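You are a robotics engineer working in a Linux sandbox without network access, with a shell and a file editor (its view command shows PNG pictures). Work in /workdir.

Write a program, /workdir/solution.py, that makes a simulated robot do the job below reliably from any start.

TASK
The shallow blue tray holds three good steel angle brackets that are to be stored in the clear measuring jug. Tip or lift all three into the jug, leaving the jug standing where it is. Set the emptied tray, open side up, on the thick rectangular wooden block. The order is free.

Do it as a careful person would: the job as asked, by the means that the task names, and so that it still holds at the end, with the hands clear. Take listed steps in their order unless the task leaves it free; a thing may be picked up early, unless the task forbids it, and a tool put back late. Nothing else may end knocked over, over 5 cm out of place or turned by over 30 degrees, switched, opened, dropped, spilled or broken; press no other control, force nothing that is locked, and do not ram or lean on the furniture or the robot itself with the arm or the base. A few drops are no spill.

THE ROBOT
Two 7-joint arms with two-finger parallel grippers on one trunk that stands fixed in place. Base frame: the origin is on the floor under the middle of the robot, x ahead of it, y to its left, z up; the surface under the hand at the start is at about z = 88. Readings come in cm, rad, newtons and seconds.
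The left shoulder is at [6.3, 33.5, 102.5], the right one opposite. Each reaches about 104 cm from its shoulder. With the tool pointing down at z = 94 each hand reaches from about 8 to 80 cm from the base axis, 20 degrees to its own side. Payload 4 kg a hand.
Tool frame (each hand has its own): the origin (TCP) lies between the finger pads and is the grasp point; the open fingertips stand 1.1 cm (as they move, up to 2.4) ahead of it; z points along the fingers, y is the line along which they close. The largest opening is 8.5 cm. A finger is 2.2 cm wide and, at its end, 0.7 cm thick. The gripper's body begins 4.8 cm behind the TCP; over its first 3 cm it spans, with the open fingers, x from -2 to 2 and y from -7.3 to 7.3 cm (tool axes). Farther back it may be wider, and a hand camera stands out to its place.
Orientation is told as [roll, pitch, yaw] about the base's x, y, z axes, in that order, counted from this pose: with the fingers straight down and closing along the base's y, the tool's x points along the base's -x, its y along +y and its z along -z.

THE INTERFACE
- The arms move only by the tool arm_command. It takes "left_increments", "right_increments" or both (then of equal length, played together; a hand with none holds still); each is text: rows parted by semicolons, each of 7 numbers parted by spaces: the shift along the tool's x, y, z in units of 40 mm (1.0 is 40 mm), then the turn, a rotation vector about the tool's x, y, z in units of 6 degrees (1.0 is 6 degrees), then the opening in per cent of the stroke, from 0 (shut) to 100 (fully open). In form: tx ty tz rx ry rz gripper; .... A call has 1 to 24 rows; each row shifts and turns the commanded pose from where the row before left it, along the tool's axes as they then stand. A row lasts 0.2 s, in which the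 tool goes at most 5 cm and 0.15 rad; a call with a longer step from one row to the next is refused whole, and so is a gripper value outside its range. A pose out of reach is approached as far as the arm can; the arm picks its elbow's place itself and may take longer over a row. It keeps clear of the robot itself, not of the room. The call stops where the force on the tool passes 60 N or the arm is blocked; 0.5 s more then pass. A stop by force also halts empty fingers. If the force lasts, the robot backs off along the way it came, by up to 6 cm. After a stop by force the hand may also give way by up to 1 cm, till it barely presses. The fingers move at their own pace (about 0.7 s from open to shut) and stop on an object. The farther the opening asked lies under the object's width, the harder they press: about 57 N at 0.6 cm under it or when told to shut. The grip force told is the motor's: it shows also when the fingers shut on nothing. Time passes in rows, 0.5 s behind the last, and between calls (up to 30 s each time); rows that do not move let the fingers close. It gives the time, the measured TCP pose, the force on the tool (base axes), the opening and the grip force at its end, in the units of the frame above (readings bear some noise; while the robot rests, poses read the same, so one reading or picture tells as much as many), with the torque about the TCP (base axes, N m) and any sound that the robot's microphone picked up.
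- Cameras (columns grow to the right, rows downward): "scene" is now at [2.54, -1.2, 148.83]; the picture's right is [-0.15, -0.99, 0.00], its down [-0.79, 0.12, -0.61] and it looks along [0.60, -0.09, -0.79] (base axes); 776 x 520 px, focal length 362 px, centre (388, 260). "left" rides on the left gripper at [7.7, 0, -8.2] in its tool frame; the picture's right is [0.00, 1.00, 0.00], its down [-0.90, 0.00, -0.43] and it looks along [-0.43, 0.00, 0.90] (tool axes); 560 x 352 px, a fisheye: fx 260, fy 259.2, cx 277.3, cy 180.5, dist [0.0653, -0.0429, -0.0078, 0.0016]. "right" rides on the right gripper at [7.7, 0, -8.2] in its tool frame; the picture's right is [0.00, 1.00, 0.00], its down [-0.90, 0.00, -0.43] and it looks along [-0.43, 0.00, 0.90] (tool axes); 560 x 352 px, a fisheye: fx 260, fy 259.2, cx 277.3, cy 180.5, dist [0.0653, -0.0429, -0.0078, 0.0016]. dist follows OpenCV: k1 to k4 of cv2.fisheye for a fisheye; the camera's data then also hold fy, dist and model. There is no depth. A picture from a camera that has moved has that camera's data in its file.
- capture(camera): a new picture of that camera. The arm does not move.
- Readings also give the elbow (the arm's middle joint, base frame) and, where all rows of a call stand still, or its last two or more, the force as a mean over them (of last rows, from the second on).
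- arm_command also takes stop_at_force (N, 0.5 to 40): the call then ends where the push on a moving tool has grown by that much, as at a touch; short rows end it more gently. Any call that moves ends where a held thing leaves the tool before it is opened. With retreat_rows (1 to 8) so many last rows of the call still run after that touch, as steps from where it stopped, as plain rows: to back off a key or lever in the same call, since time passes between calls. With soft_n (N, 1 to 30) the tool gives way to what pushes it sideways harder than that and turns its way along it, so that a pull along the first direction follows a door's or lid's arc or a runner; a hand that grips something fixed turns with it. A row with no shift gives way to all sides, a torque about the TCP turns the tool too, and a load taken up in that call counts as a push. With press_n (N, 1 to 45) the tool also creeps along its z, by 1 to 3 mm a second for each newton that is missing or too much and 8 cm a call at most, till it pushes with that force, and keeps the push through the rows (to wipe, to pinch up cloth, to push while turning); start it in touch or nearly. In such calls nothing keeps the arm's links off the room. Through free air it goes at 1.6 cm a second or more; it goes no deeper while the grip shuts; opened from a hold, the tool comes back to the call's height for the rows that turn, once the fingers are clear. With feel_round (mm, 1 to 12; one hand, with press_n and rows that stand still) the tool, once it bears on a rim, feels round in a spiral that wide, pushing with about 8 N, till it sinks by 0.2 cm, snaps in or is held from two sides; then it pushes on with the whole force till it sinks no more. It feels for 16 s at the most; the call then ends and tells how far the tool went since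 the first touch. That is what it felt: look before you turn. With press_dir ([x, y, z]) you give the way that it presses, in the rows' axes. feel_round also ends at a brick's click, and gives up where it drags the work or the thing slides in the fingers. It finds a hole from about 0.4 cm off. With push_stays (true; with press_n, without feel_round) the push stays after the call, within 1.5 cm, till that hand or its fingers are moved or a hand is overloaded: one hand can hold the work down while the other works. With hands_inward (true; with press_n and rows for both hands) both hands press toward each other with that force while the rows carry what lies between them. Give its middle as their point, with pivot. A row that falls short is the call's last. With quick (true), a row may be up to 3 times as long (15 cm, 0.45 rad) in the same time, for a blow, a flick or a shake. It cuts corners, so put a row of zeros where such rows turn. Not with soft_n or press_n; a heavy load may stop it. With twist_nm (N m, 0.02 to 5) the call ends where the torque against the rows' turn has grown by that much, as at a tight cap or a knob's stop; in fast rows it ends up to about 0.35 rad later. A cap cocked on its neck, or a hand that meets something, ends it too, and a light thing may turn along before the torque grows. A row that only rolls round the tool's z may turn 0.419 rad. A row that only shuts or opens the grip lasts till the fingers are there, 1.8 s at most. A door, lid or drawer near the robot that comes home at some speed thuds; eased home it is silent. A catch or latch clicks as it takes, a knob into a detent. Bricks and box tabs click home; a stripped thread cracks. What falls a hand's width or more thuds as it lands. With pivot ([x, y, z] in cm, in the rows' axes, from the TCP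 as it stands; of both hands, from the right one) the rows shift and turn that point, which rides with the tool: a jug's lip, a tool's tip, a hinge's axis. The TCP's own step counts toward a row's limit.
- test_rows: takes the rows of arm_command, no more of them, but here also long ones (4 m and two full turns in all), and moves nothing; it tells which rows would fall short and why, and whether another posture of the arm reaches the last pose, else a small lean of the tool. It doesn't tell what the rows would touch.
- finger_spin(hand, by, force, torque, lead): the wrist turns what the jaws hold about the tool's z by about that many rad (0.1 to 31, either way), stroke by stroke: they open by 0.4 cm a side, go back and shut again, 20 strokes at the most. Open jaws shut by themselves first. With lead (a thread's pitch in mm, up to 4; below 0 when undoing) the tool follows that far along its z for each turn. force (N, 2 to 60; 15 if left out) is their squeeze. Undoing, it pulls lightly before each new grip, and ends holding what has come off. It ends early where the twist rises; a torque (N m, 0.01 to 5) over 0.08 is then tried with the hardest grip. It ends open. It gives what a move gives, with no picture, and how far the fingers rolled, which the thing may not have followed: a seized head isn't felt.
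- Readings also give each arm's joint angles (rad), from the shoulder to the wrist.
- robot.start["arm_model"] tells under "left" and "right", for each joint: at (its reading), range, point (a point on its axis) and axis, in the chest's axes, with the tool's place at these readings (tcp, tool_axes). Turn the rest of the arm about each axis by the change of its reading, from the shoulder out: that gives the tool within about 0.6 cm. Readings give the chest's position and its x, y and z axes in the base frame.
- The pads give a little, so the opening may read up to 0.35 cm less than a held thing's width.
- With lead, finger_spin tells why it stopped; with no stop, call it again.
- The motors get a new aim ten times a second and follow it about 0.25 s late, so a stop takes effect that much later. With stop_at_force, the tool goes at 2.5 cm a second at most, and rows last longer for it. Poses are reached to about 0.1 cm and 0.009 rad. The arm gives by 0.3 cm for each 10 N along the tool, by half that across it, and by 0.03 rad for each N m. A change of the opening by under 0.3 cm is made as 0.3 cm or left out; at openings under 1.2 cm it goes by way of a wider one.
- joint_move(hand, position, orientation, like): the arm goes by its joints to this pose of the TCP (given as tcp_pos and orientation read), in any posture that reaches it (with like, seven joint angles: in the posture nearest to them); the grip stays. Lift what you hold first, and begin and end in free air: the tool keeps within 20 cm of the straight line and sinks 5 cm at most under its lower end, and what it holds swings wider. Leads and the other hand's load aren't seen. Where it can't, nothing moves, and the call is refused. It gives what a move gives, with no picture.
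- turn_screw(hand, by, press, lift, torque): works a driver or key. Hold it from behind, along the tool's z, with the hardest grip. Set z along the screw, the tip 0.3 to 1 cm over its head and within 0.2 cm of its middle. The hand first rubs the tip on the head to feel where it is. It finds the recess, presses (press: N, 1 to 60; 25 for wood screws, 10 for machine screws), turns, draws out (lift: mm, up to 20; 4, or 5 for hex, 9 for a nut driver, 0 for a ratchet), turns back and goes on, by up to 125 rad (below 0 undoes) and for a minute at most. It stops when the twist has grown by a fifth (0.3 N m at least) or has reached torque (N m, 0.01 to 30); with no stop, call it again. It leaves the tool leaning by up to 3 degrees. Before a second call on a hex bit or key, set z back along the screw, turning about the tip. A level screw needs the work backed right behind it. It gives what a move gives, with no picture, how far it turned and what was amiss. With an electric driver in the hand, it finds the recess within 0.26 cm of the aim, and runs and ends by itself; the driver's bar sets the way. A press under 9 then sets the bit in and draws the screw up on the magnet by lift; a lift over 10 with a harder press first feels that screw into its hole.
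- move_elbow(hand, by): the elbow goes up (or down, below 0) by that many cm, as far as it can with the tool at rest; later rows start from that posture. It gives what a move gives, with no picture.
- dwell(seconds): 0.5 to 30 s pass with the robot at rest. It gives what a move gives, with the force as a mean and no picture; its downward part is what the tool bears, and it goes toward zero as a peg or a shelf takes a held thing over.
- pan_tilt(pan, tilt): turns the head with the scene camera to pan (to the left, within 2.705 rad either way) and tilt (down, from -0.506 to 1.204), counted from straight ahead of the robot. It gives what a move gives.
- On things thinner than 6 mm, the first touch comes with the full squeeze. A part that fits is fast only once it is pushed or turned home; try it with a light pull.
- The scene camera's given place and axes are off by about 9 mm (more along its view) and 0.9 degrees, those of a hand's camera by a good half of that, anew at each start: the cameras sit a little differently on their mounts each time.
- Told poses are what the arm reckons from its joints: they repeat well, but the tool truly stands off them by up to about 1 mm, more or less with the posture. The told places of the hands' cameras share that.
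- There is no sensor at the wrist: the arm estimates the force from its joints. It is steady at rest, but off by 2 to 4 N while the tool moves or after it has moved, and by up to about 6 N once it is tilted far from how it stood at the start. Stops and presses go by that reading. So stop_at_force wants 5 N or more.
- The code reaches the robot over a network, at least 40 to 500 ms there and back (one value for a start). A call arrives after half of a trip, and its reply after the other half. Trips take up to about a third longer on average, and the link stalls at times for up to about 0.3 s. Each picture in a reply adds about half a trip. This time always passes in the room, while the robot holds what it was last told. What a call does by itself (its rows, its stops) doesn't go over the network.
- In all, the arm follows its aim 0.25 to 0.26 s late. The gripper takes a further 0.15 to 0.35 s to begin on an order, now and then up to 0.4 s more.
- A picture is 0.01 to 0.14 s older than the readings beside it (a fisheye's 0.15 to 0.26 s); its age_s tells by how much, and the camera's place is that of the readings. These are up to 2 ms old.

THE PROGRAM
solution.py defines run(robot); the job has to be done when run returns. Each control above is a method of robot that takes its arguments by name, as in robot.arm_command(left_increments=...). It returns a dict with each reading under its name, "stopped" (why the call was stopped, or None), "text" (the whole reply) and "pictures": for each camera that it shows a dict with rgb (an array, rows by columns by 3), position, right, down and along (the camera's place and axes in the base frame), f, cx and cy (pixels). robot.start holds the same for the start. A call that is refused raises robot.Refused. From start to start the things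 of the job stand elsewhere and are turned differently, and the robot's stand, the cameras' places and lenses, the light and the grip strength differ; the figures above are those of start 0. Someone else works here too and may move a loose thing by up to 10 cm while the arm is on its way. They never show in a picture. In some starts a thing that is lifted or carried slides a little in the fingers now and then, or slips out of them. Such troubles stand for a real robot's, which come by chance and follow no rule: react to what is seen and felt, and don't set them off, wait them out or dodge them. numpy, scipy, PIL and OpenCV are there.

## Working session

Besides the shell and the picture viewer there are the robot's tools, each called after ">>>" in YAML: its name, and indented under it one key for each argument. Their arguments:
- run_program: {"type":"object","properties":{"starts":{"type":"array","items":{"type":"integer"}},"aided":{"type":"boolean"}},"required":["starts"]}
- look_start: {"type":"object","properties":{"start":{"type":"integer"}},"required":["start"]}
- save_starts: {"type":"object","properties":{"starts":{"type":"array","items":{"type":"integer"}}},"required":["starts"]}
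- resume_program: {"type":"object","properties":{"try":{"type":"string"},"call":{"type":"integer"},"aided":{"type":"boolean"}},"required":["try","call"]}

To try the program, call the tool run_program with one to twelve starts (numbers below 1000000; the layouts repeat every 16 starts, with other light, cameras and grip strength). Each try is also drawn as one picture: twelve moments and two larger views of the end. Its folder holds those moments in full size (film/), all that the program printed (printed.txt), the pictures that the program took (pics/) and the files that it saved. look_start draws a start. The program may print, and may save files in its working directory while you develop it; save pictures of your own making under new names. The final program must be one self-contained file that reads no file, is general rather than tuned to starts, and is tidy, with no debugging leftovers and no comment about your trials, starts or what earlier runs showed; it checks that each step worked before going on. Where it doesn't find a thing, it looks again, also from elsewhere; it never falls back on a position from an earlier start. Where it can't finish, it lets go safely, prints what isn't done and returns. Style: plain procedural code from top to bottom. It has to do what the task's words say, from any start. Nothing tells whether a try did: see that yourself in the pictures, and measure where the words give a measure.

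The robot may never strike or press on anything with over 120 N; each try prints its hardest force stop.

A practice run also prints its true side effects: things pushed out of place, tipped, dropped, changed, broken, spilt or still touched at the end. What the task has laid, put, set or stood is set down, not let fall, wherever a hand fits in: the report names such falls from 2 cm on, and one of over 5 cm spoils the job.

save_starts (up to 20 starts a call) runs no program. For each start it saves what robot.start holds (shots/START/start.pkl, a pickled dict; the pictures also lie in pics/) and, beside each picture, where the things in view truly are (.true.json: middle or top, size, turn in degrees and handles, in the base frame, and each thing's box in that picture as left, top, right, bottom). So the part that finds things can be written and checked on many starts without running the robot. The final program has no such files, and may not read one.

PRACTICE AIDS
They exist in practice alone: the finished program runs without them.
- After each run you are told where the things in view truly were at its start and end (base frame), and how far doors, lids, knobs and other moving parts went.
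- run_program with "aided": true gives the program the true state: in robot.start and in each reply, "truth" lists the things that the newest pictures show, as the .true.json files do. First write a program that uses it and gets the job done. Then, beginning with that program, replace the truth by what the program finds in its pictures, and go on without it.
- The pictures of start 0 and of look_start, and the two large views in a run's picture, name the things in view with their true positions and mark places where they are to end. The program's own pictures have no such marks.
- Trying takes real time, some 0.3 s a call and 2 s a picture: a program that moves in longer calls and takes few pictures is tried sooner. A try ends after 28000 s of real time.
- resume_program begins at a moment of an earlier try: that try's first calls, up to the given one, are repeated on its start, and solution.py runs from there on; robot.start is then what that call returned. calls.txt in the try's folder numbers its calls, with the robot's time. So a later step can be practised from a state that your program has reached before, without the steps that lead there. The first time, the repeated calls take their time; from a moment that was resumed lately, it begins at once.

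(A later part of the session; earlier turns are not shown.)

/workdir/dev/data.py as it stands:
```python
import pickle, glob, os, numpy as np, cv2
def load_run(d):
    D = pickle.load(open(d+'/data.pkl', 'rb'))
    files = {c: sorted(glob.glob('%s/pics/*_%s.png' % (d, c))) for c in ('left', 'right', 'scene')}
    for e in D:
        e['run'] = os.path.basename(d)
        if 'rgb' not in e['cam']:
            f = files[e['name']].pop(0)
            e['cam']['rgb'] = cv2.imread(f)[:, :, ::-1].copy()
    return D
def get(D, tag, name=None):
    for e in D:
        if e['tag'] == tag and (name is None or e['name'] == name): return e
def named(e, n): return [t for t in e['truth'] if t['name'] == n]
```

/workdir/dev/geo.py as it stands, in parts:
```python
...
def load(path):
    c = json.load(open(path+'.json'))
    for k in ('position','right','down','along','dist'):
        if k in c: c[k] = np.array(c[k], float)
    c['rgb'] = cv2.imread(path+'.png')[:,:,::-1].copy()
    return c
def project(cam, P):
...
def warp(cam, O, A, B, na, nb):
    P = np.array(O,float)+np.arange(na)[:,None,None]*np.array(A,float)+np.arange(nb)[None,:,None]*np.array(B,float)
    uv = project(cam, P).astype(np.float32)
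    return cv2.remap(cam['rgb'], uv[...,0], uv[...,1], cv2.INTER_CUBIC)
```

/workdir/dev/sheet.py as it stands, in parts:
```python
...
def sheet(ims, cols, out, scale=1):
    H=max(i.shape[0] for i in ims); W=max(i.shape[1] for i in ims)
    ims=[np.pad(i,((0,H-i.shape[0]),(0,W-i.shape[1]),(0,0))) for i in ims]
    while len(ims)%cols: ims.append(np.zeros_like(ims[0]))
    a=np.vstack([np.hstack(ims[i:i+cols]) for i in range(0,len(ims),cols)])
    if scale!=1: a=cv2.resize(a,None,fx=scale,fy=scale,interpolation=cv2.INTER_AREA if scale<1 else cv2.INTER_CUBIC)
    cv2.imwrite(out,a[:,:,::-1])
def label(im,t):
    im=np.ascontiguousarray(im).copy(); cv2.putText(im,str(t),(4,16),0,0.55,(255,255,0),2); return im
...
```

```bash
cd /workdir; for d in runs/006*; do echo $d; cut -c1-200 $d/printed.txt | grep -v -E '^ *$|^width 0.2|heard: thud.\] '; done
```

```text
runs/006_start1
let go at [66.5, 2.5, 101.0]
landed [66.4, 0.7, 89.5] 155.0 90
  #call 48 90.2 ['left hand out of reach, approached as far as the arm can: row 15 (row 15: joint 4 at its end (1 is at the shoulder); short by 0.6 cm and 0.017 rad)'] [57.36, -12.63, 99.31] [28.04, -
let go at [67.8, 5.0, 110.0]
landed [79.3, -7.3, 90.0] 96.0 90
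  #moved voltage pen [84.0, -0.3, 88.9] -90.0 -> [85.4, -0.3, 88.9] -78.0 0 at 115.0 drop2_0
#end 143.3 77 calls
runs/006_start10
width 0.0
let go at [70.4, 11.6, 110.0]
landed [86.3, 5.8, 90.0] 71.0 0
let go at [64.4, 7.3, 109.9]
landed [55.3, -14.4, 90.3] 92.0 0
#end 126.4 76 calls
runs/006_start11
width 0.0
let go at [45.8, 11.6, 109.9]
landed [34.0, 11.9, 90.0] -130.0 0
let go at [48.9, 10.9, 110.0]
landed [43.3, -10.6, 90.3] 137.0 0
#end 131.0 76 calls
runs/006_start12
let go at [51.5, 13.4, 109.9]
landed [58.6, 15.8, 90.5] 148.0 63
let go at [54.7, 6.2, 110.0]
landed [56.8, -0.1, 88.5] -66.0 135
#end 121.7 76 calls
runs/006_start13
let go at [50.9, 13.3, 110.0]
landed [49.6, 11.5, 88.3] -92.0 138
let go at [50.3, 11.9, 109.9]
landed [66.4, 11.4, 90.0] -161.0 90
#end 112.1 76 calls
runs/006_start14
  #call 11 16.0 ['left hand out of reach, approached as far as the arm can: row 3 (row 3: joint 1 at its end (1 is at the shoulder); short by 0.8 cm and 0.0 rad)'] [56.86, 9.13, 108.42] [27.97, -47.03
  #call 26 40.9 ['left hand out of reach, approached as far as the arm can: row 9 (row 9: joint 1 at its end (1 is at the shoulder); short by 3.2 cm and 0.052 rad)'] [58.88, 11.12, 110.96] [27.96, -47
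  #call 28 42.6 ['left hand out of reach, approached as far as the arm can: row 2 (row 2: joint 1 at its end (1 is at the shoulder); short by 0.6 cm and 0.105 rad)'] [58.91, 11.11, 110.92] [27.98, -47
  #call 30 49.6 ['left hand out of reach, approached as far as the arm can: row 11 (row 11: joint 1 at its end (1 is at the shoulder); short by 0.8 cm and 0.052 rad)'] [57.93, 6.86, 95.86] [27.98, -47
width 0.0
  #call 32 51.6 ['left hand out of reach, approached as far as the arm can: row 1 (row 1: joint 1 at its end (1 is at the shoulder); short by 0.7 cm and 0.052 rad)'] [57.92, 6.88, 96.37] [27.98, -47.0
  #call 34 52.8 ['left hand out of reach, approached as far as the arm can: row 2 (row 2: joint 1 at its end (1 is at the shoulder); short by 1.7 cm and 0.052 rad)'] [58.25, 7.6, 97.17] [27.98, -47.02
  #call 35 54.6 ['left hand out of reach, approached as far as the arm can: row 3 (row 3: joint 1 at its end (1 is at the shoulder); short by 1.6 cm and 0.07 rad)'] [59.05, 10.21, 97.95] [27.98, -47.0
let go at [59.1, 10.2, 97.9]
  #call 37 57.0 ['left hand out of reach, approached as far as the arm can: row 1 (row 1: joint 1 at its end (1 is at the shoulder); short by 0.7 cm and 0.017 rad)'] [59.25, 10.74, 98.61] [27.98, -47.
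landed [56.0, 6.0, 90.3] 180.0 0
  #call 42 67.7 ['left hand out of reach, approached as far as the arm can: row 6 (row 6: joint 1 at its end (1 is at the shoulder); short by 1.0 cm and 0.017 rad)'] [51.96, 7.23, 107.65] [27.97, -47.
  #call 44 68.9 ['left hand out of reach, approached as far as the arm can: row 1 (row 1: joint 1 at its end (1 is at the shoulder); short by 1.3 cm and 0.017 rad)'] [52.32, 7.16, 107.73] [27.98, -47.
  #call 46 70.1 ['left hand out of reach, approached as far as the arm can: row 1 (row 1: joint 1 at its end (1 is at the shoulder); short by 2.4 cm and 0.035 rad)'] [52.58, 7.2, 107.88] [27.98, -47.0
  #call 48 71.8 ['left hand out of reach, approached as far as the arm can: row 2 (row 2: joint 1 at its end (1 is at the shoulder); short by 0.4 cm and 0.122 rad)'] [52.86, 7.21, 108.02] [27.98, -47.
  #call 50 77.7 ['left hand out of reach, approached as far as the arm can: row 10 (row 10: joint 1 at its end (1 is at the shoulder); short by 1.3 cm and 0.105 rad)'] [56.3, 6.59, 98.17] [27.98, -47.
width 0.0
  #call 52 79.9 ['left hand out of reach, approached as far as the arm can: row 2 (row 2: joint 1 at its end (1 is at the shoulder); short by 0.4 cm and 0.105 rad)'] [56.41, 6.64, 98.14] [27.98, -47.0
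let go at [63.3, 14.0, 110.0]
landed [58.8, -0.3, 90.3] -47.0 0
#end 123.3 77 calls
runs/006_start15
let go at [51.0, 11.3, 101.0]
landed [54.7, 11.4, 89.5] 166.0 90
let go at [52.8, 15.6, 109.9]
landed [65.0, 24.2, 90.0] 79.0 0
#end 122.5 77 calls
runs/006_start3
let go at [55.6, -2.6, 110.0]
landed [60.8, -13.7, 89.5] -46.0 90
let go at [53.3, -6.4, 110.0]
landed [49.0, -0.5, 88.5] -6.0 135
#end 117.2 76 calls
runs/006_start4
let go at [58.1, 11.9, 110.0]
landed [63.0, 0.2, 90.0] 14.0 0
width 0.0
let go at [52.4, 1.4, 110.0]
landed [53.8, -6.3, 90.3] 64.0 0
#end 153.4 76 calls
runs/006_start5
let go at [50.6, 25.1, 109.9]
landed [58.2, 12.0, 89.8] 42.0 90
let go at [52.4, 25.2, 109.9]
landed [61.9, 19.6, 88.3] -170.0 138
  #call 65 103.4 ['left hand out of reach, approached as far as the arm can: row 1 (row 1: joint 1 at its end (1 is at the shoulder); short by 3.0 cm and 0.087 rad)'] [66.56, 11.12, 107.91] [27.99, -4
#end 123.1 77 calls
runs/006_start6
  #call 18 27.1 ['stopped in row 5 (left hand): the held thing left the tool; the commanded pose is now the measured one'] [49.11, 20.91, 98.81] [28.02, -46.99, 123.97]
let go at [45.4, 27.9, 110.0]
landed [56.5, 27.6, 90.0] -34.0 0
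  #call 51 81.5 ['stopped in row 5 (left hand): the held thing left the tool; the commanded pose is now the measured one'] [52.82, 11.01, 99.58] [28.0, -46.99, 123.98]
let go at [52.9, 11.0, 99.6]
landed [50.9, 11.0, 90.3] -178.0 0
#end 113.9 75 calls
runs/006_start7
  #call 18 32.7 ['stopped in row 5 (left hand): the held thing left the tool; the commanded pose is now the measured one'] [57.0, 0.18, 99.74] [27.96, -47.01, 124.01]
let go at [70.9, 11.1, 110.1]
landed [68.7, 17.6, 88.2] -38.0 135
let go at [61.0, 2.4, 110.0]
landed [53.6, -4.4, 90.3] -81.0 90
#end 131.4 76 calls
```

```bash
cd /workdir/dev; python3 -c "
from data import *
import pickle
for s,k,prev in ((4,2,'after1'),(10,0,'tray1'),(11,0,'tray1')):
    D=pickle.load(open(f'../runs/006_start{s}/data.pkl','rb'))
    for t in (prev,f'pre{k}',f'held{k}'): print(s,t,get(D,t)['r']['clock'],[(b['centre'],b['yaw']) for b in named(get(D,t),'angle bracket')])
for s in (14,5):
    D=pickle.load(open(f'../runs/006_start{s}/data.pkl','rb'))
    for e in D:
        if e['name']=='left' and e['n']<(30 if s==14 else 70) and 'drop' not in e['tag']: print(e['tag'],e['r']['left_tcp_pos'],np.round(e['r']['left_orientation'],1),np.round(e['r']['left_joint angles'],1),np.round(e['r']['left_elbow']))
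"
```

```text
4 after1 92.2 [([48.1, -6.5, 90.3], 65.0), ([63.0, 0.2, 90.0], 14.0), ([65.7, 29.9, 90.4], 117.0)]
4 pre2 95.9 [([48.1, -6.5, 90.3], 65.0), ([63.0, 0.2, 90.0], 14.0), ([65.7, 29.9, 90.4], 117.0)]
4 held2 104.8 [([53.8, -6.3, 90.3], 64.0), ([63.0, 0.2, 90.0], 14.0), ([65.7, 29.9, 90.4], 117.0)]
10 tray1 17.0 [([55.3, -14.4, 90.3], 92.0), ([56.0, -9.0, 90.3], 180.0), ([58.7, -1.4, 90.3], -86.0)]
10 pre0 20.2 [([55.3, -14.4, 90.3], 92.0), ([56.0, -9.0, 90.3], 180.0), ([58.7, -1.4, 90.3], -86.0)]
10 held0 27.4 [([55.3, -14.4, 90.3], 92.0), ([56.0, -9.0, 90.3], 180.0), ([52.6, -1.5, 90.3], -84.0)]
11 tray1 17.5 [([43.3, -10.6, 90.3], 137.0), ([41.0, -4.0, 90.3], 180.0), ([40.5, 3.8, 90.3], -75.0)]
11 pre0 20.9 [([43.3, -10.6, 90.3], 137.0), ([41.0, -4.0, 90.3], 180.0), ([40.5, 3.8, 90.3], -75.0)]
11 held0 29.0 [([43.3, -10.6, 90.3], 137.0), ([41.0, -4.0, 90.3], 180.0), ([43.7, 0.7, 90.3], -75.0)]
start [31.75, 20.31, 121.57] [0. 0. 0.] [ 1.8 -0.2  1.1  1.4  0.2  1.8  2.5] [  8.  39. 144.]
jug0 [68.23, 35.83, 114.67] [-0.1 -0.3  0.5] [ 2.6 -0.7  1.9  0.9  0.8  1.5  2.4] [ 30.  47. 135.]
jug1 [71.85, 29.15, 116.03] [-0.2 -0.5  0.5] [ 2.7 -0.7  1.9  1.   0.9  1.4  2.2] [ 30.  44. 135.]
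tray0 [59.89, 16.25, 109.36] [-0.  -0.1  0.1] [ 2.9 -0.8  1.9  0.9  0.8  1.7  2.3] [ 35.  38. 132.]
tray1 [56.86, 9.13, 108.42] [-0.  -0.   0.1] [ 3.1 -0.9  1.6  1.   1.   1.9  2.1] [ 39.  35. 128.]
pre0 [53.2, 11.12, 98.91] [-0.   0.   1.3] [ 2.9 -0.9  1.8  1.3  0.8  1.6  0.8] [ 38.  38. 130.]
held0 [53.18, 11.09, 110.0] [0.  0.  1.3] [ 3.  -0.8  1.8  1.   0.8  1.8  0.9] [ 35.  36. 133.]
over [70.74, 35.47, 109.79] [-0.2 -0.4  0.6] [ 2.5 -0.9  1.6  1.1  1.2  1.5  2.1] [ 33.  51. 129.]
in0 [68.21, 35.95, 114.84] [-0.1 -0.3  0.5] [ 2.5 -0.8  1.5  1.   1.1  1.7  2.3] [ 32.  50. 131.]
after0 [58.88, 11.12, 110.96] [-0.  -0.1  0.2] [ 3.1 -0.9  1.7  0.9  1.   1.9  2.1] [ 38.  34. 130.]
pre1 [58.91, 11.11, 110.92] [-0.  -0.1  0.2] [ 3.1 -0.9  1.7  0.9  1.   1.9  2.1] [ 37.  34. 130.]
start [32.34, 19.25, 121.62] [0. 0. 0.] [ 0.8 -0.   0.4  1.3  0.   1.8  2.7] [  6.  34. 144.]
jug0 [47.68, 35.06, 115.26] [0.  0.  0.4] [ 0.5  0.3  0.8  1.2 -0.2  1.7  3. ] [ 18.  28. 143.]
jug1 [53.33, 28.37, 114.21] [0.  0.  0.4] [ 0.5  0.4  0.7  1.1 -0.3  1.7  2.8] [ 23.  25. 140.]
tray0 [59.17, 21.38, 109.49] [-0.1 -0.1  0.2] [ 0.5  0.5  0.7  1.  -0.4  1.6  3. ] [ 25.  22. 138.]
tray1 [52.63, 2.19, 106.81] [ 0.  -0.   0.2] [ 0.9  0.7  0.6  0.9 -0.4  1.6  2.6] [ 23.  14. 136.]
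pre0 [53.91, 17.13, 98.84] [ 0.  -0.   2.6] [ 0.9  0.7  1.2  1.4 -0.7  1.5  0.8] [ 23.  11. 134.]
held0 [53.92, 17.12, 110.02] [0.  0.  2.6] [ 0.9  0.6  1.2  1.1 -0.6  1.7  0.7] [ 23.  14. 136.]
over [46.61, 34.51, 109.99] [ 0.  -0.   0.5] [ 0.6  0.3  0.8  1.5 -0.2  1.5  2.9] [ 16.  28. 143.]
in0 [47.62, 34.96, 115.31] [0.  0.  0.4] [ 0.5  0.3  0.8  1.2 -0.2  1.7  3. ] [ 17.  28. 143.]
after0 [57.74, 11.38, 110.29] [-0.   0.   0.2] [ 0.6  0.7  0.7  0.8 -0.4  1.8  2.8] [ 28.  18. 135.]
pre1 [57.9, 10.91, 98.91] [ 0.  -0.   1.6] [ 0.8  0.8  0.9  1.1 -0.6  1.5  1.6] [ 27.  12. 133.]
held1 [57.79, 11.01, 110.06] [-0.  -0.   1.6] [ 0.7  0.7  0.9  0.8 -0.6  1.8  1.5] [ 27.  15. 134.]
after1 [57.65, 11.41, 110.2] [-0.   0.   0.2] [ 0.6  0.6  0.4  0.8 -0.3  1.7  2.7] [ 28.  20. 136.]
pre2 [58.84, 6.15, 98.91] [ 0.  -0.   0.2] [ 0.6  0.7  0.4  1.  -0.3  1.5  2.6] [ 29.  16. 133.]
held2 [58.77, 6.25, 110.02] [-0.  -0.1  0.2] [ 0.6  0.7  0.4  0.8 -0.3  1.7  2.6] [ 28.  18. 135.]
after2 [66.56, 11.12, 107.91] [-0.1 -0.2  0.3] [ 3.1 -1.   1.5  0.9  1.3  1.8  2.1] [ 41.  35. 126.]
```

```bash
cd /workdir/dev; cat >> data.py <<'EOF'
def all_runs():
    ds = sorted(glob.glob('/workdir/runs/005_*')+glob.glob('/workdir/runs/006_*'), key=lambda d: int(d.split('start')[1]))
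    return ds
EOF
python3 -c "
from data import *; from geo import *; from sheet import *
def col(cam,P):
    uv=project(cam,P).round().astype(int); h,w,_=cam['rgb'].shape
    ok=(uv[:,0]>=0)&(uv[:,0]<w)&(uv[:,1]>=0)&(uv[:,1]<h)
    c=cv2.blur(cam['rgb'],(3,3))[uv[ok,1],uv[ok,0]].astype(float)+1
    hsv=cv2.cvtColor((c[None]/256).astype(np.float32),cv2.COLOR_RGB2HSV)[0]
    p=np.percentile(hsv,[5,50,95],axis=0)
    return 'H%3.0f %3.0f %3.0f S%.2f %.2f %.2f V%.2f'%(*p[:,0],*p[:,1],p[1,2])
g=np.stack(np.meshgrid(np.linspace(-1,1,15),np.linspace(-1,1,15)),-1).reshape(-1,2)
def rect(t,hx,hy,z):
    a=np.radians(t['yaw']); R=np.array([[np.cos(a),-np.sin(a)],[np.sin(a),np.cos(a)]])
    return np.c_[t['centre'][:2]+(g*[hx,hy])@R.T,np.full(len(g),z)]
ims=[]
for d in all_runs():
    D=load_run(d)
    for tag in ('scene0','block0'):
        e=get(D,tag); T=named(get(D,'scene0'),'hinge tray')[0]; B=named(e,'butcher block sample')[0]
        bench=dict(centre=np.array(T['centre'][:2])+([15,0] if tag=='block0' else [-15,0]),yaw=0)
        print(d[-7:],tag[:5],'bench',col(e['cam'],rect(bench,5,12,88)),'| block',col(e['cam'],rect(B,8,5.5,91.8)))
    e=get(D,'block0')
    ims.append(label(warp(e['cam'],[B['centre'][0]+20,B['centre'][1]+20,91.8],[-1/7,0,0],[0,-1/7,0],280,280),d[-7:]))
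sheet(ims,5,'../view/z.png')
"
```

```text
_start0 scene bench H 26  27  28 S0.42 0.45 0.50 V0.68 | block H 32  33  33 S0.51 0.54 0.58 V0.70
_start0 block bench H 26  27  29 S0.37 0.41 0.46 V0.77 | block H 31  32  34 S0.41 0.47 0.68 V0.77
_start1 scene bench H 24  25  26 S0.49 0.52 0.56 V0.50 | block H 28  29  30 S0.50 0.53 0.56 V0.54
_start1 block bench H 22  26  27 S0.33 0.48 0.53 V0.66 | block H 28  30  31 S0.39 0.45 0.58 V0.73
_start3 scene bench H 26  27  27 S0.43 0.46 0.51 V0.70 | block H 31  31  32 S0.52 0.55 0.59 V0.71
_start3 block bench H 28  29  30 S0.36 0.39 0.45 V0.74 | block H 33  34  35 S0.39 0.45 0.73 V0.76
_start4 scene bench H 27  27  28 S0.47 0.50 0.55 V0.66 | block H 31  32  32 S0.53 0.57 0.65 V0.69
_start4 block bench H 27  27  28 S0.41 0.46 0.52 V0.75 | block H 31  32  34 S0.44 0.49 0.74 V0.79
_start5 scene bench H 25  25  26 S0.44 0.46 0.52 V0.71 | block H 29  30  30 S0.49 0.52 0.57 V0.75
_start5 block bench H 25  26  27 S0.40 0.44 0.49 V0.70 | block H 28  30  31 S0.42 0.45 0.52 V0.72
_start6 scene bench H 26  27  28 S0.32 0.35 0.40 V0.74 | block H 31  32  33 S0.38 0.40 0.44 V0.77
_start6 block bench H 26  28  29 S0.26 0.29 0.33 V0.70 | block H 30  32  34 S0.25 0.29 0.38 V0.75
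_start7 scene bench H 28  28  29 S0.32 0.35 0.41 V0.73 | block H 32  33  33 S0.35 0.39 0.43 V0.75
_start7 block bench H 24  25  26 S0.34 0.38 0.42 V0.70 | block H 27  28  30 S0.31 0.37 0.43 V0.75
_start9 scene bench H 23  24  25 S0.28 0.30 0.35 V0.76 | block H 30  30  31 S0.35 0.37 0.41 V0.77
_start9 block bench H 23  24  26 S0.25 0.27 0.31 V0.77 | block H 28  30  31 S0.27 0.29 0.34 V0.80
start10 scene bench H 29  30  30 S0.47 0.50 0.54 V0.59 | block H 34  35  35 S0.54 0.57 0.61 V0.62
start10 block bench H 29  30  31 S0.40 0.44 0.49 V0.72 | block H 34  34  35 S0.40 0.46 0.59 V0.78
start11 scene bench H 24  25  27 S0.39 0.42 0.48 V0.60 | block H 31  33  33 S0.52 0.56 0.61 V0.59
start11 block bench H 27  29  30 S0.39 0.44 0.49 V0.68 | block H 33  34  34 S0.46 0.51 0.71 V0.66
start12 scene bench H 27  28  28 S0.41 0.44 0.49 V0.63 | block H 32  33  34 S0.45 0.49 0.53 V0.69
start12 block bench H 27  29  30 S0.13 0.41 0.46 V0.66 | block H 32  34  35 S0.33 0.39 0.53 V0.74
start13 scene bench H 29  30  31 S0.40 0.43 0.49 V0.62 | block H 35  35  36 S0.47 0.51 0.56 V0.65
start13 block bench H 28  29  30 S0.38 0.43 0.48 V0.60 | block H 33  34  35 S0.39 0.44 0.51 V0.66
start14 scene bench H 28  28  29 S0.44 0.47 0.53 V0.66 | block H 33  34  34 S0.50 0.54 0.59 V0.68
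start14 block bench H 28  29  30 S0.44 0.49 0.55 V0.67 | block H 32  33  34 S0.46 0.51 0.71 V0.73
start15 scene bench H 29  30  31 S0.39 0.42 0.48 V0.65 | block H 34  34  35 S0.46 0.50 0.55 V0.67
start15 block bench H 27  28  29 S0.35 0.39 0.48 V0.76 | block H 31  31  34 S0.37 0.42 0.62 V0.80
```

View /workdir/view/z.png

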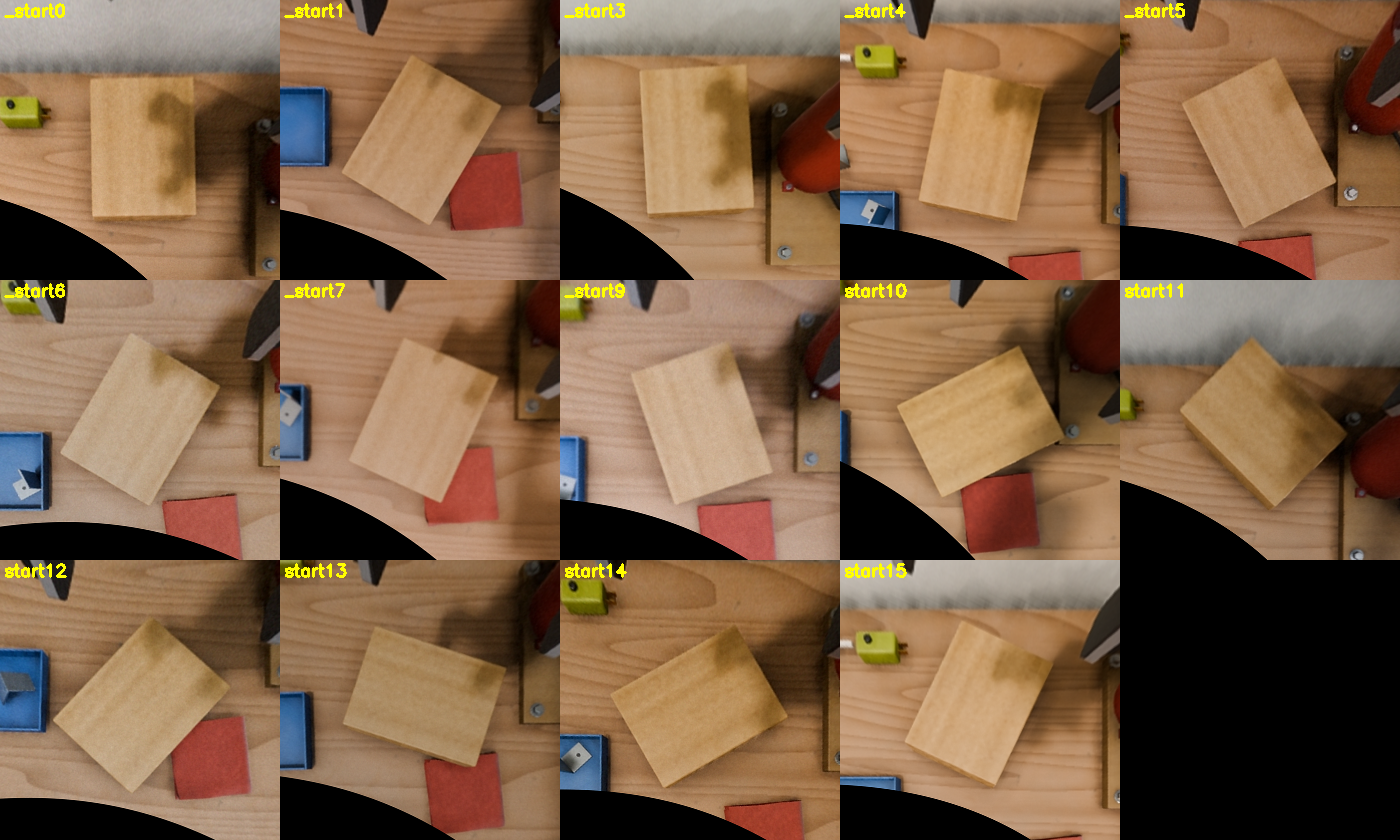

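```bash
cd /workdir; ls dev runs; cat dev/p1_motion.py
```

```text
dev:
base.py
base2.py
collect.py
data.py
dbg.py
geo.py
p1_motion.py
sheet.py

runs:
002_start2
003_start8
004_start2
004_start8
005_start0
005_start9
006_start1
006_start10
006_start11
006_start12
006_start13
006_start14
006_start15
006_start3
006_start4
006_start5
006_start6
006_start7
"""Lift three angle brackets from the blue tray into the jug, then set the tray on the wooden block.

Lengths are in cm, angles in rad, all in the base frame. A hand's pose is the vector
[x, y, z, yaw, lean x, lean y]; a thing's frame is the pair (middle, axes as columns).
"""
import itertools

import cv2
import numpy as np
from scipy import ndimage
from scipy.optimize import least_squares, minimize
from scipy.spatial.transform import Rotation

BENCH = 88.0
TRAY = np.array([11.0, 6.0, 1.0])       # half sizes
TRAY_WALL = 0.3
BLOCK = np.array([10.0, 7.5, 1.9])
SHEET = 0.25                            # a bracket has two legs of 4 x 3 cm, this thick
LEGS = [(np.array([0, 0, SHEET / 2 - 2]), np.array([2, 1.5, SHEET / 2])),
        (np.array([SHEET / 2 - 2, 0, 0]), np.array([SHEET / 2, 1.5, 2]))]
RIM_Z, RIM_R, FOOT_R = BENCH + 14.5, 6.0, 4.8
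SHELVES = {"left": [(143.0, 26.0)], "right": [(143.0, 26.0), (120.0, 13.0)]}  # underside, depth from the wall

SIDE = {"left": 1, "right": -1}
UPPER_ARM, FOREARM, WRIST = 42.1, 31.4, 31.0
STROKE = 8.5
TIP = 2.4                               # nearly shut fingertips, ahead of the TCP
CAMERA = np.array([7.7, 0.0, -8.2])
TRAVEL_Z = RIM_Z + 7.5
DOWN = np.diag([-1.0, 1.0, -1.0])
UP = np.array([0.0, 0.0, 1.0])


class Trouble(Exception):
    """A step did not work out."""


# ---------------------------------------------------------------- geometry

def unit(v):
    return v / (np.linalg.norm(v, axis=-1, keepdims=True) + 1e-9)


def wrap(angle, low=-np.pi, span=2 * np.pi):
    return (angle - low) % span + low


def turned(yaw):
    return Rotation.from_euler("z", yaw).as_matrix()


def yaw_of(axes):
    return np.arctan2(axes[1, 0], axes[0, 0])


def tilt_of(axes):
    return np.arccos(np.clip(axes[2, 2], -1, 1))


def place(frame, points):
    return frame[0] + np.asarray(points) @ frame[1].T


def local(frame, points):
    return (np.asarray(points) - frame[0]) @ frame[1]


def nudged(frame, change):
    return frame[0] + change[:3], Rotation.from_rotvec(change[3:]).as_matrix() @ frame[1]


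def corners(half):
    return np.array(list(itertools.product((-1, 1), repeat=3))) * half


def box_distance(points, half):
    out = np.abs(points) - half
    return np.linalg.norm(np.maximum(out, 0), axis=-1) + np.minimum(out.max(-1), 0)


# ---------------------------------------------------------------- poses and moves

def tool_axes(pose):
    return Rotation.from_rotvec([pose[5], -pose[4], 0]).as_matrix() @ turned(pose[3]) @ DOWN


def tool_frame(pose):
    return pose[:3], tool_axes(pose)


def arm_span(hand, pose):
    """From the shoulder to the wrist."""
    return pose[:3] - WRIST * tool_axes(pose)[:, 2] - [6.3, 33.5 * SIDE[hand], 102.5]


def heading(hand, pose):
    span = arm_span(hand, pose)
    return np.arctan2(span[1], span[0])


def spin(hand, pose):
    """How far the hand is turned from the end of its last joint, where the camera faces the shoulder."""
    return SIDE[hand] * (pose[3] - heading(hand, pose))


def make_pose(hand, position, axes, near_spin=np.pi):
    along = axes[:, 2]
    lean = unit(along[:2]) * np.arccos(np.clip(-along[2], -1, 1))
    upright = Rotation.from_rotvec([-lean[1], lean[0], 0]).as_matrix() @ axes @ DOWN
    pose = np.r_[position, yaw_of(upright), lean]
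    pose[3] = heading(hand, pose) + SIDE[hand] * wrap(spin(hand, pose), near_spin - np.pi)
    return pose


def measured_frame(reading, hand):
    axes = Rotation.from_euler("xyz", reading[hand + "_orientation"]).as_matrix() @ DOWN
    return np.array(reading[hand + "_tcp_pos"], float), axes


def pose_now(job, hand):
    reading = job["reading"]
    return make_pose(hand, *measured_frame(reading, hand), np.pi - reading[hand + "_joint angles"][6])


def hand_balls(opening):
    """The hand and wrist as balls in the tool's frame: rows of x, y, z, radius."""
    gap = opening / 2
    tip = np.sqrt(5.75 ** 2 - (gap - 0.55) ** 2) - 3.3
    half = [(x, gap + r, tip - back, r) for x in (r0 for r0 in (-0.7, 0, 0.7))
            for back, r in ((0.38, 0.38), (1.1, 0.5), (2.0, 0.65), (3.2, 0.75))]
    joint, knuckle = np.array([0, gap + 2.5, tip - 5.1, 0.9]), np.array([0, 5.6 + 0.2 * gap, -6.4 - 0.6 * gap, 0.9])
    half += [joint + (knuckle - joint) * s for s in np.linspace(0, 1, 5)]
    half += [(0.9, gap + 0.8, tip - 4.7, 1.1), (-0.9, gap + 0.8, tip - 4.7, 1.1), (0, 1.2, -7.6, 3.0),
             (5.5, 2.5, -16, 3.0)]
    middle = [(8.2, 0, -9.3, 2.3), (5.5, 0, -11, 1.5), (0, 0, -11.5, 4.0)]
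    middle += [(0, 0, -z, 4.5) for z in (15, 19, 23, 27)] + [(0, 0, -WRIST, 5.5)]
    return np.vstack([half, np.array(half) * [1, -1, 1, 1], middle])


def shelf_room(job, hand, pose):
    """The least distance from the wrist to the wall and to the shelves that hang on it."""
    balls = hand_balls(0)[-8:]
    at = place(tool_frame(pose), balls[:, :3])
    from_wall = job["wall"] - at[:, 0]
    rooms = [np.hypot(np.maximum(from_wall - depth, 0), np.maximum(z - at[:, 2], 0)) for z, depth in SHELVES[hand]]
    return (np.min(rooms + [from_wall], axis=0) - balls[:, 3]).min()


def strain(hand, pose):
    """Over 0 where the arm nears its full length or the wrist its full bend, over 1 beyond them."""
    span = arm_span(hand, pose)
    length = np.linalg.norm(span)
    bow = np.arccos(np.clip((length ** 2 + FOREARM ** 2 - UPPER_ARM ** 2) / (2 * length * FOREARM), -1, 1))
    bend = np.arccos(span @ tool_axes(pose)[:, 2] / length) - bow
    return max((length - 69.0) / 4.0, (bend - 1.8) / 0.22)


def easy_pose(job, hand, point, turn, held=np.zeros(3)):
    """The least leaning pose, at ease and clear of the shelves, that has the tool's point `held` at `point`."""
    outward = unit(np.asarray(point[:2]) - [6.3, 33.5 * SIDE[hand]])
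    for lean in np.arange(0, 1.0, 0.04):
        for way in (outward, unit(outward + [2, 0])):
            pose = np.r_[point, np.arctan2(outward[1], outward[0]) + SIDE[hand] * turn, lean * way]
            pose[:3] -= tool_axes(pose) @ held
            if strain(hand, pose) <= 0 and shelf_room(job, hand, pose) > 2.5:
                return pose
    raise Trouble("%s is out of the %s hand's reach" % (np.round(point), hand))


def path_rows(poses, opening, speed):
    """Rows for arm_command that lead through the poses, easing in and out of each stretch."""
    rows = []
    for a, b in zip(poses, poses[1:]):
        need = max(np.linalg.norm(b[:3] - a[:3]) / (0.2 * speed), np.linalg.norm(b[3:] - a[3:]) / 0.12)
        steps = np.ones(max(1, int(np.ceil(need)))) if need < 3 else np.r_[0.5, np.ones(int(np.ceil(need)) - 1), 0.5]
        chain = [tool_frame(a + (b - a) * s) for s in np.r_[0, np.cumsum(steps) / steps.sum()]]
        for here, there in zip(chain, chain[1:]):
            turn = Rotation.from_matrix(here[1].T @ there[1]).as_rotvec(degrees=True)
            rows.append(np.r_[local(here, there[0]) / 4, turn / 6, min(100, 100 * opening / STROKE)])
    return rows


def as_text(rows):
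    return "; ".join(" ".join("%.4f" % value for value in row) for row in rows)


def move(job, hand, poses, speed=18.0, **guard):
    """Go through the poses with the grip as it is. Returns why the move was stopped, or None."""
    rows = path_rows([pose_now(job, hand)] + list(poses), job["opening"][hand], speed)
    for first in range(0, len(rows), 24):
        job["reading"] = job["robot"].arm_command(**{hand + "_increments": as_text(rows[first:first + 24])}, **guard)
        if job["reading"]["stopped"]:
            return job["reading"]["stopped"]
    return None


def set_grip(job, hand, opening):
    """Open or shut the fingers; returns the opening that they came to."""
    job["opening"][hand] = opening
    row = [0] * 6 + [min(100, 100 * opening / STROKE)]
    job["reading"] = job["robot"].arm_command(**{hand + "_increments": as_text([row])})
    return job["reading"][hand + "_width"]


def in_reach(job, hand, poses):
    """Ask the robot whether the arm can follow this path from where it is."""
    poses = [pose_now(job, hand)] + list(poses)
    chain = [tool_frame(poses[0])]
    for a, b in zip(poses, poses[1:]):
        parts = int(np.linalg.norm(b[3:] - a[3:]) / 0.8) + 1
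        chain += [tool_frame(a + (b - a) * (i + 1) / parts) for i in range(parts)]
    rows = [np.r_[local(here, there[0]) / 4, Rotation.from_matrix(here[1].T @ there[1]).as_rotvec(degrees=True) / 6, 50]
            for here, there in zip(chain, chain[1:])]
    return "fall short" not in job["robot"].test_rows(**{hand + "_increments": as_text(rows)})["text"]


def backed(pose, distance):
    """The pose drawn back along the fingers."""
    return np.r_[pose[:3] - distance * tool_axes(pose)[:, 2], pose[3:]]


def raised(job, hand, pose, z=TRAVEL_Z):
    """The pose lifted to the height of travel, leaning as much as that takes."""
    high = easy_pose(job, hand, np.r_[pose[:2], max(z, pose[2])], 0)
    high[3] = pose[3]
    return high
```

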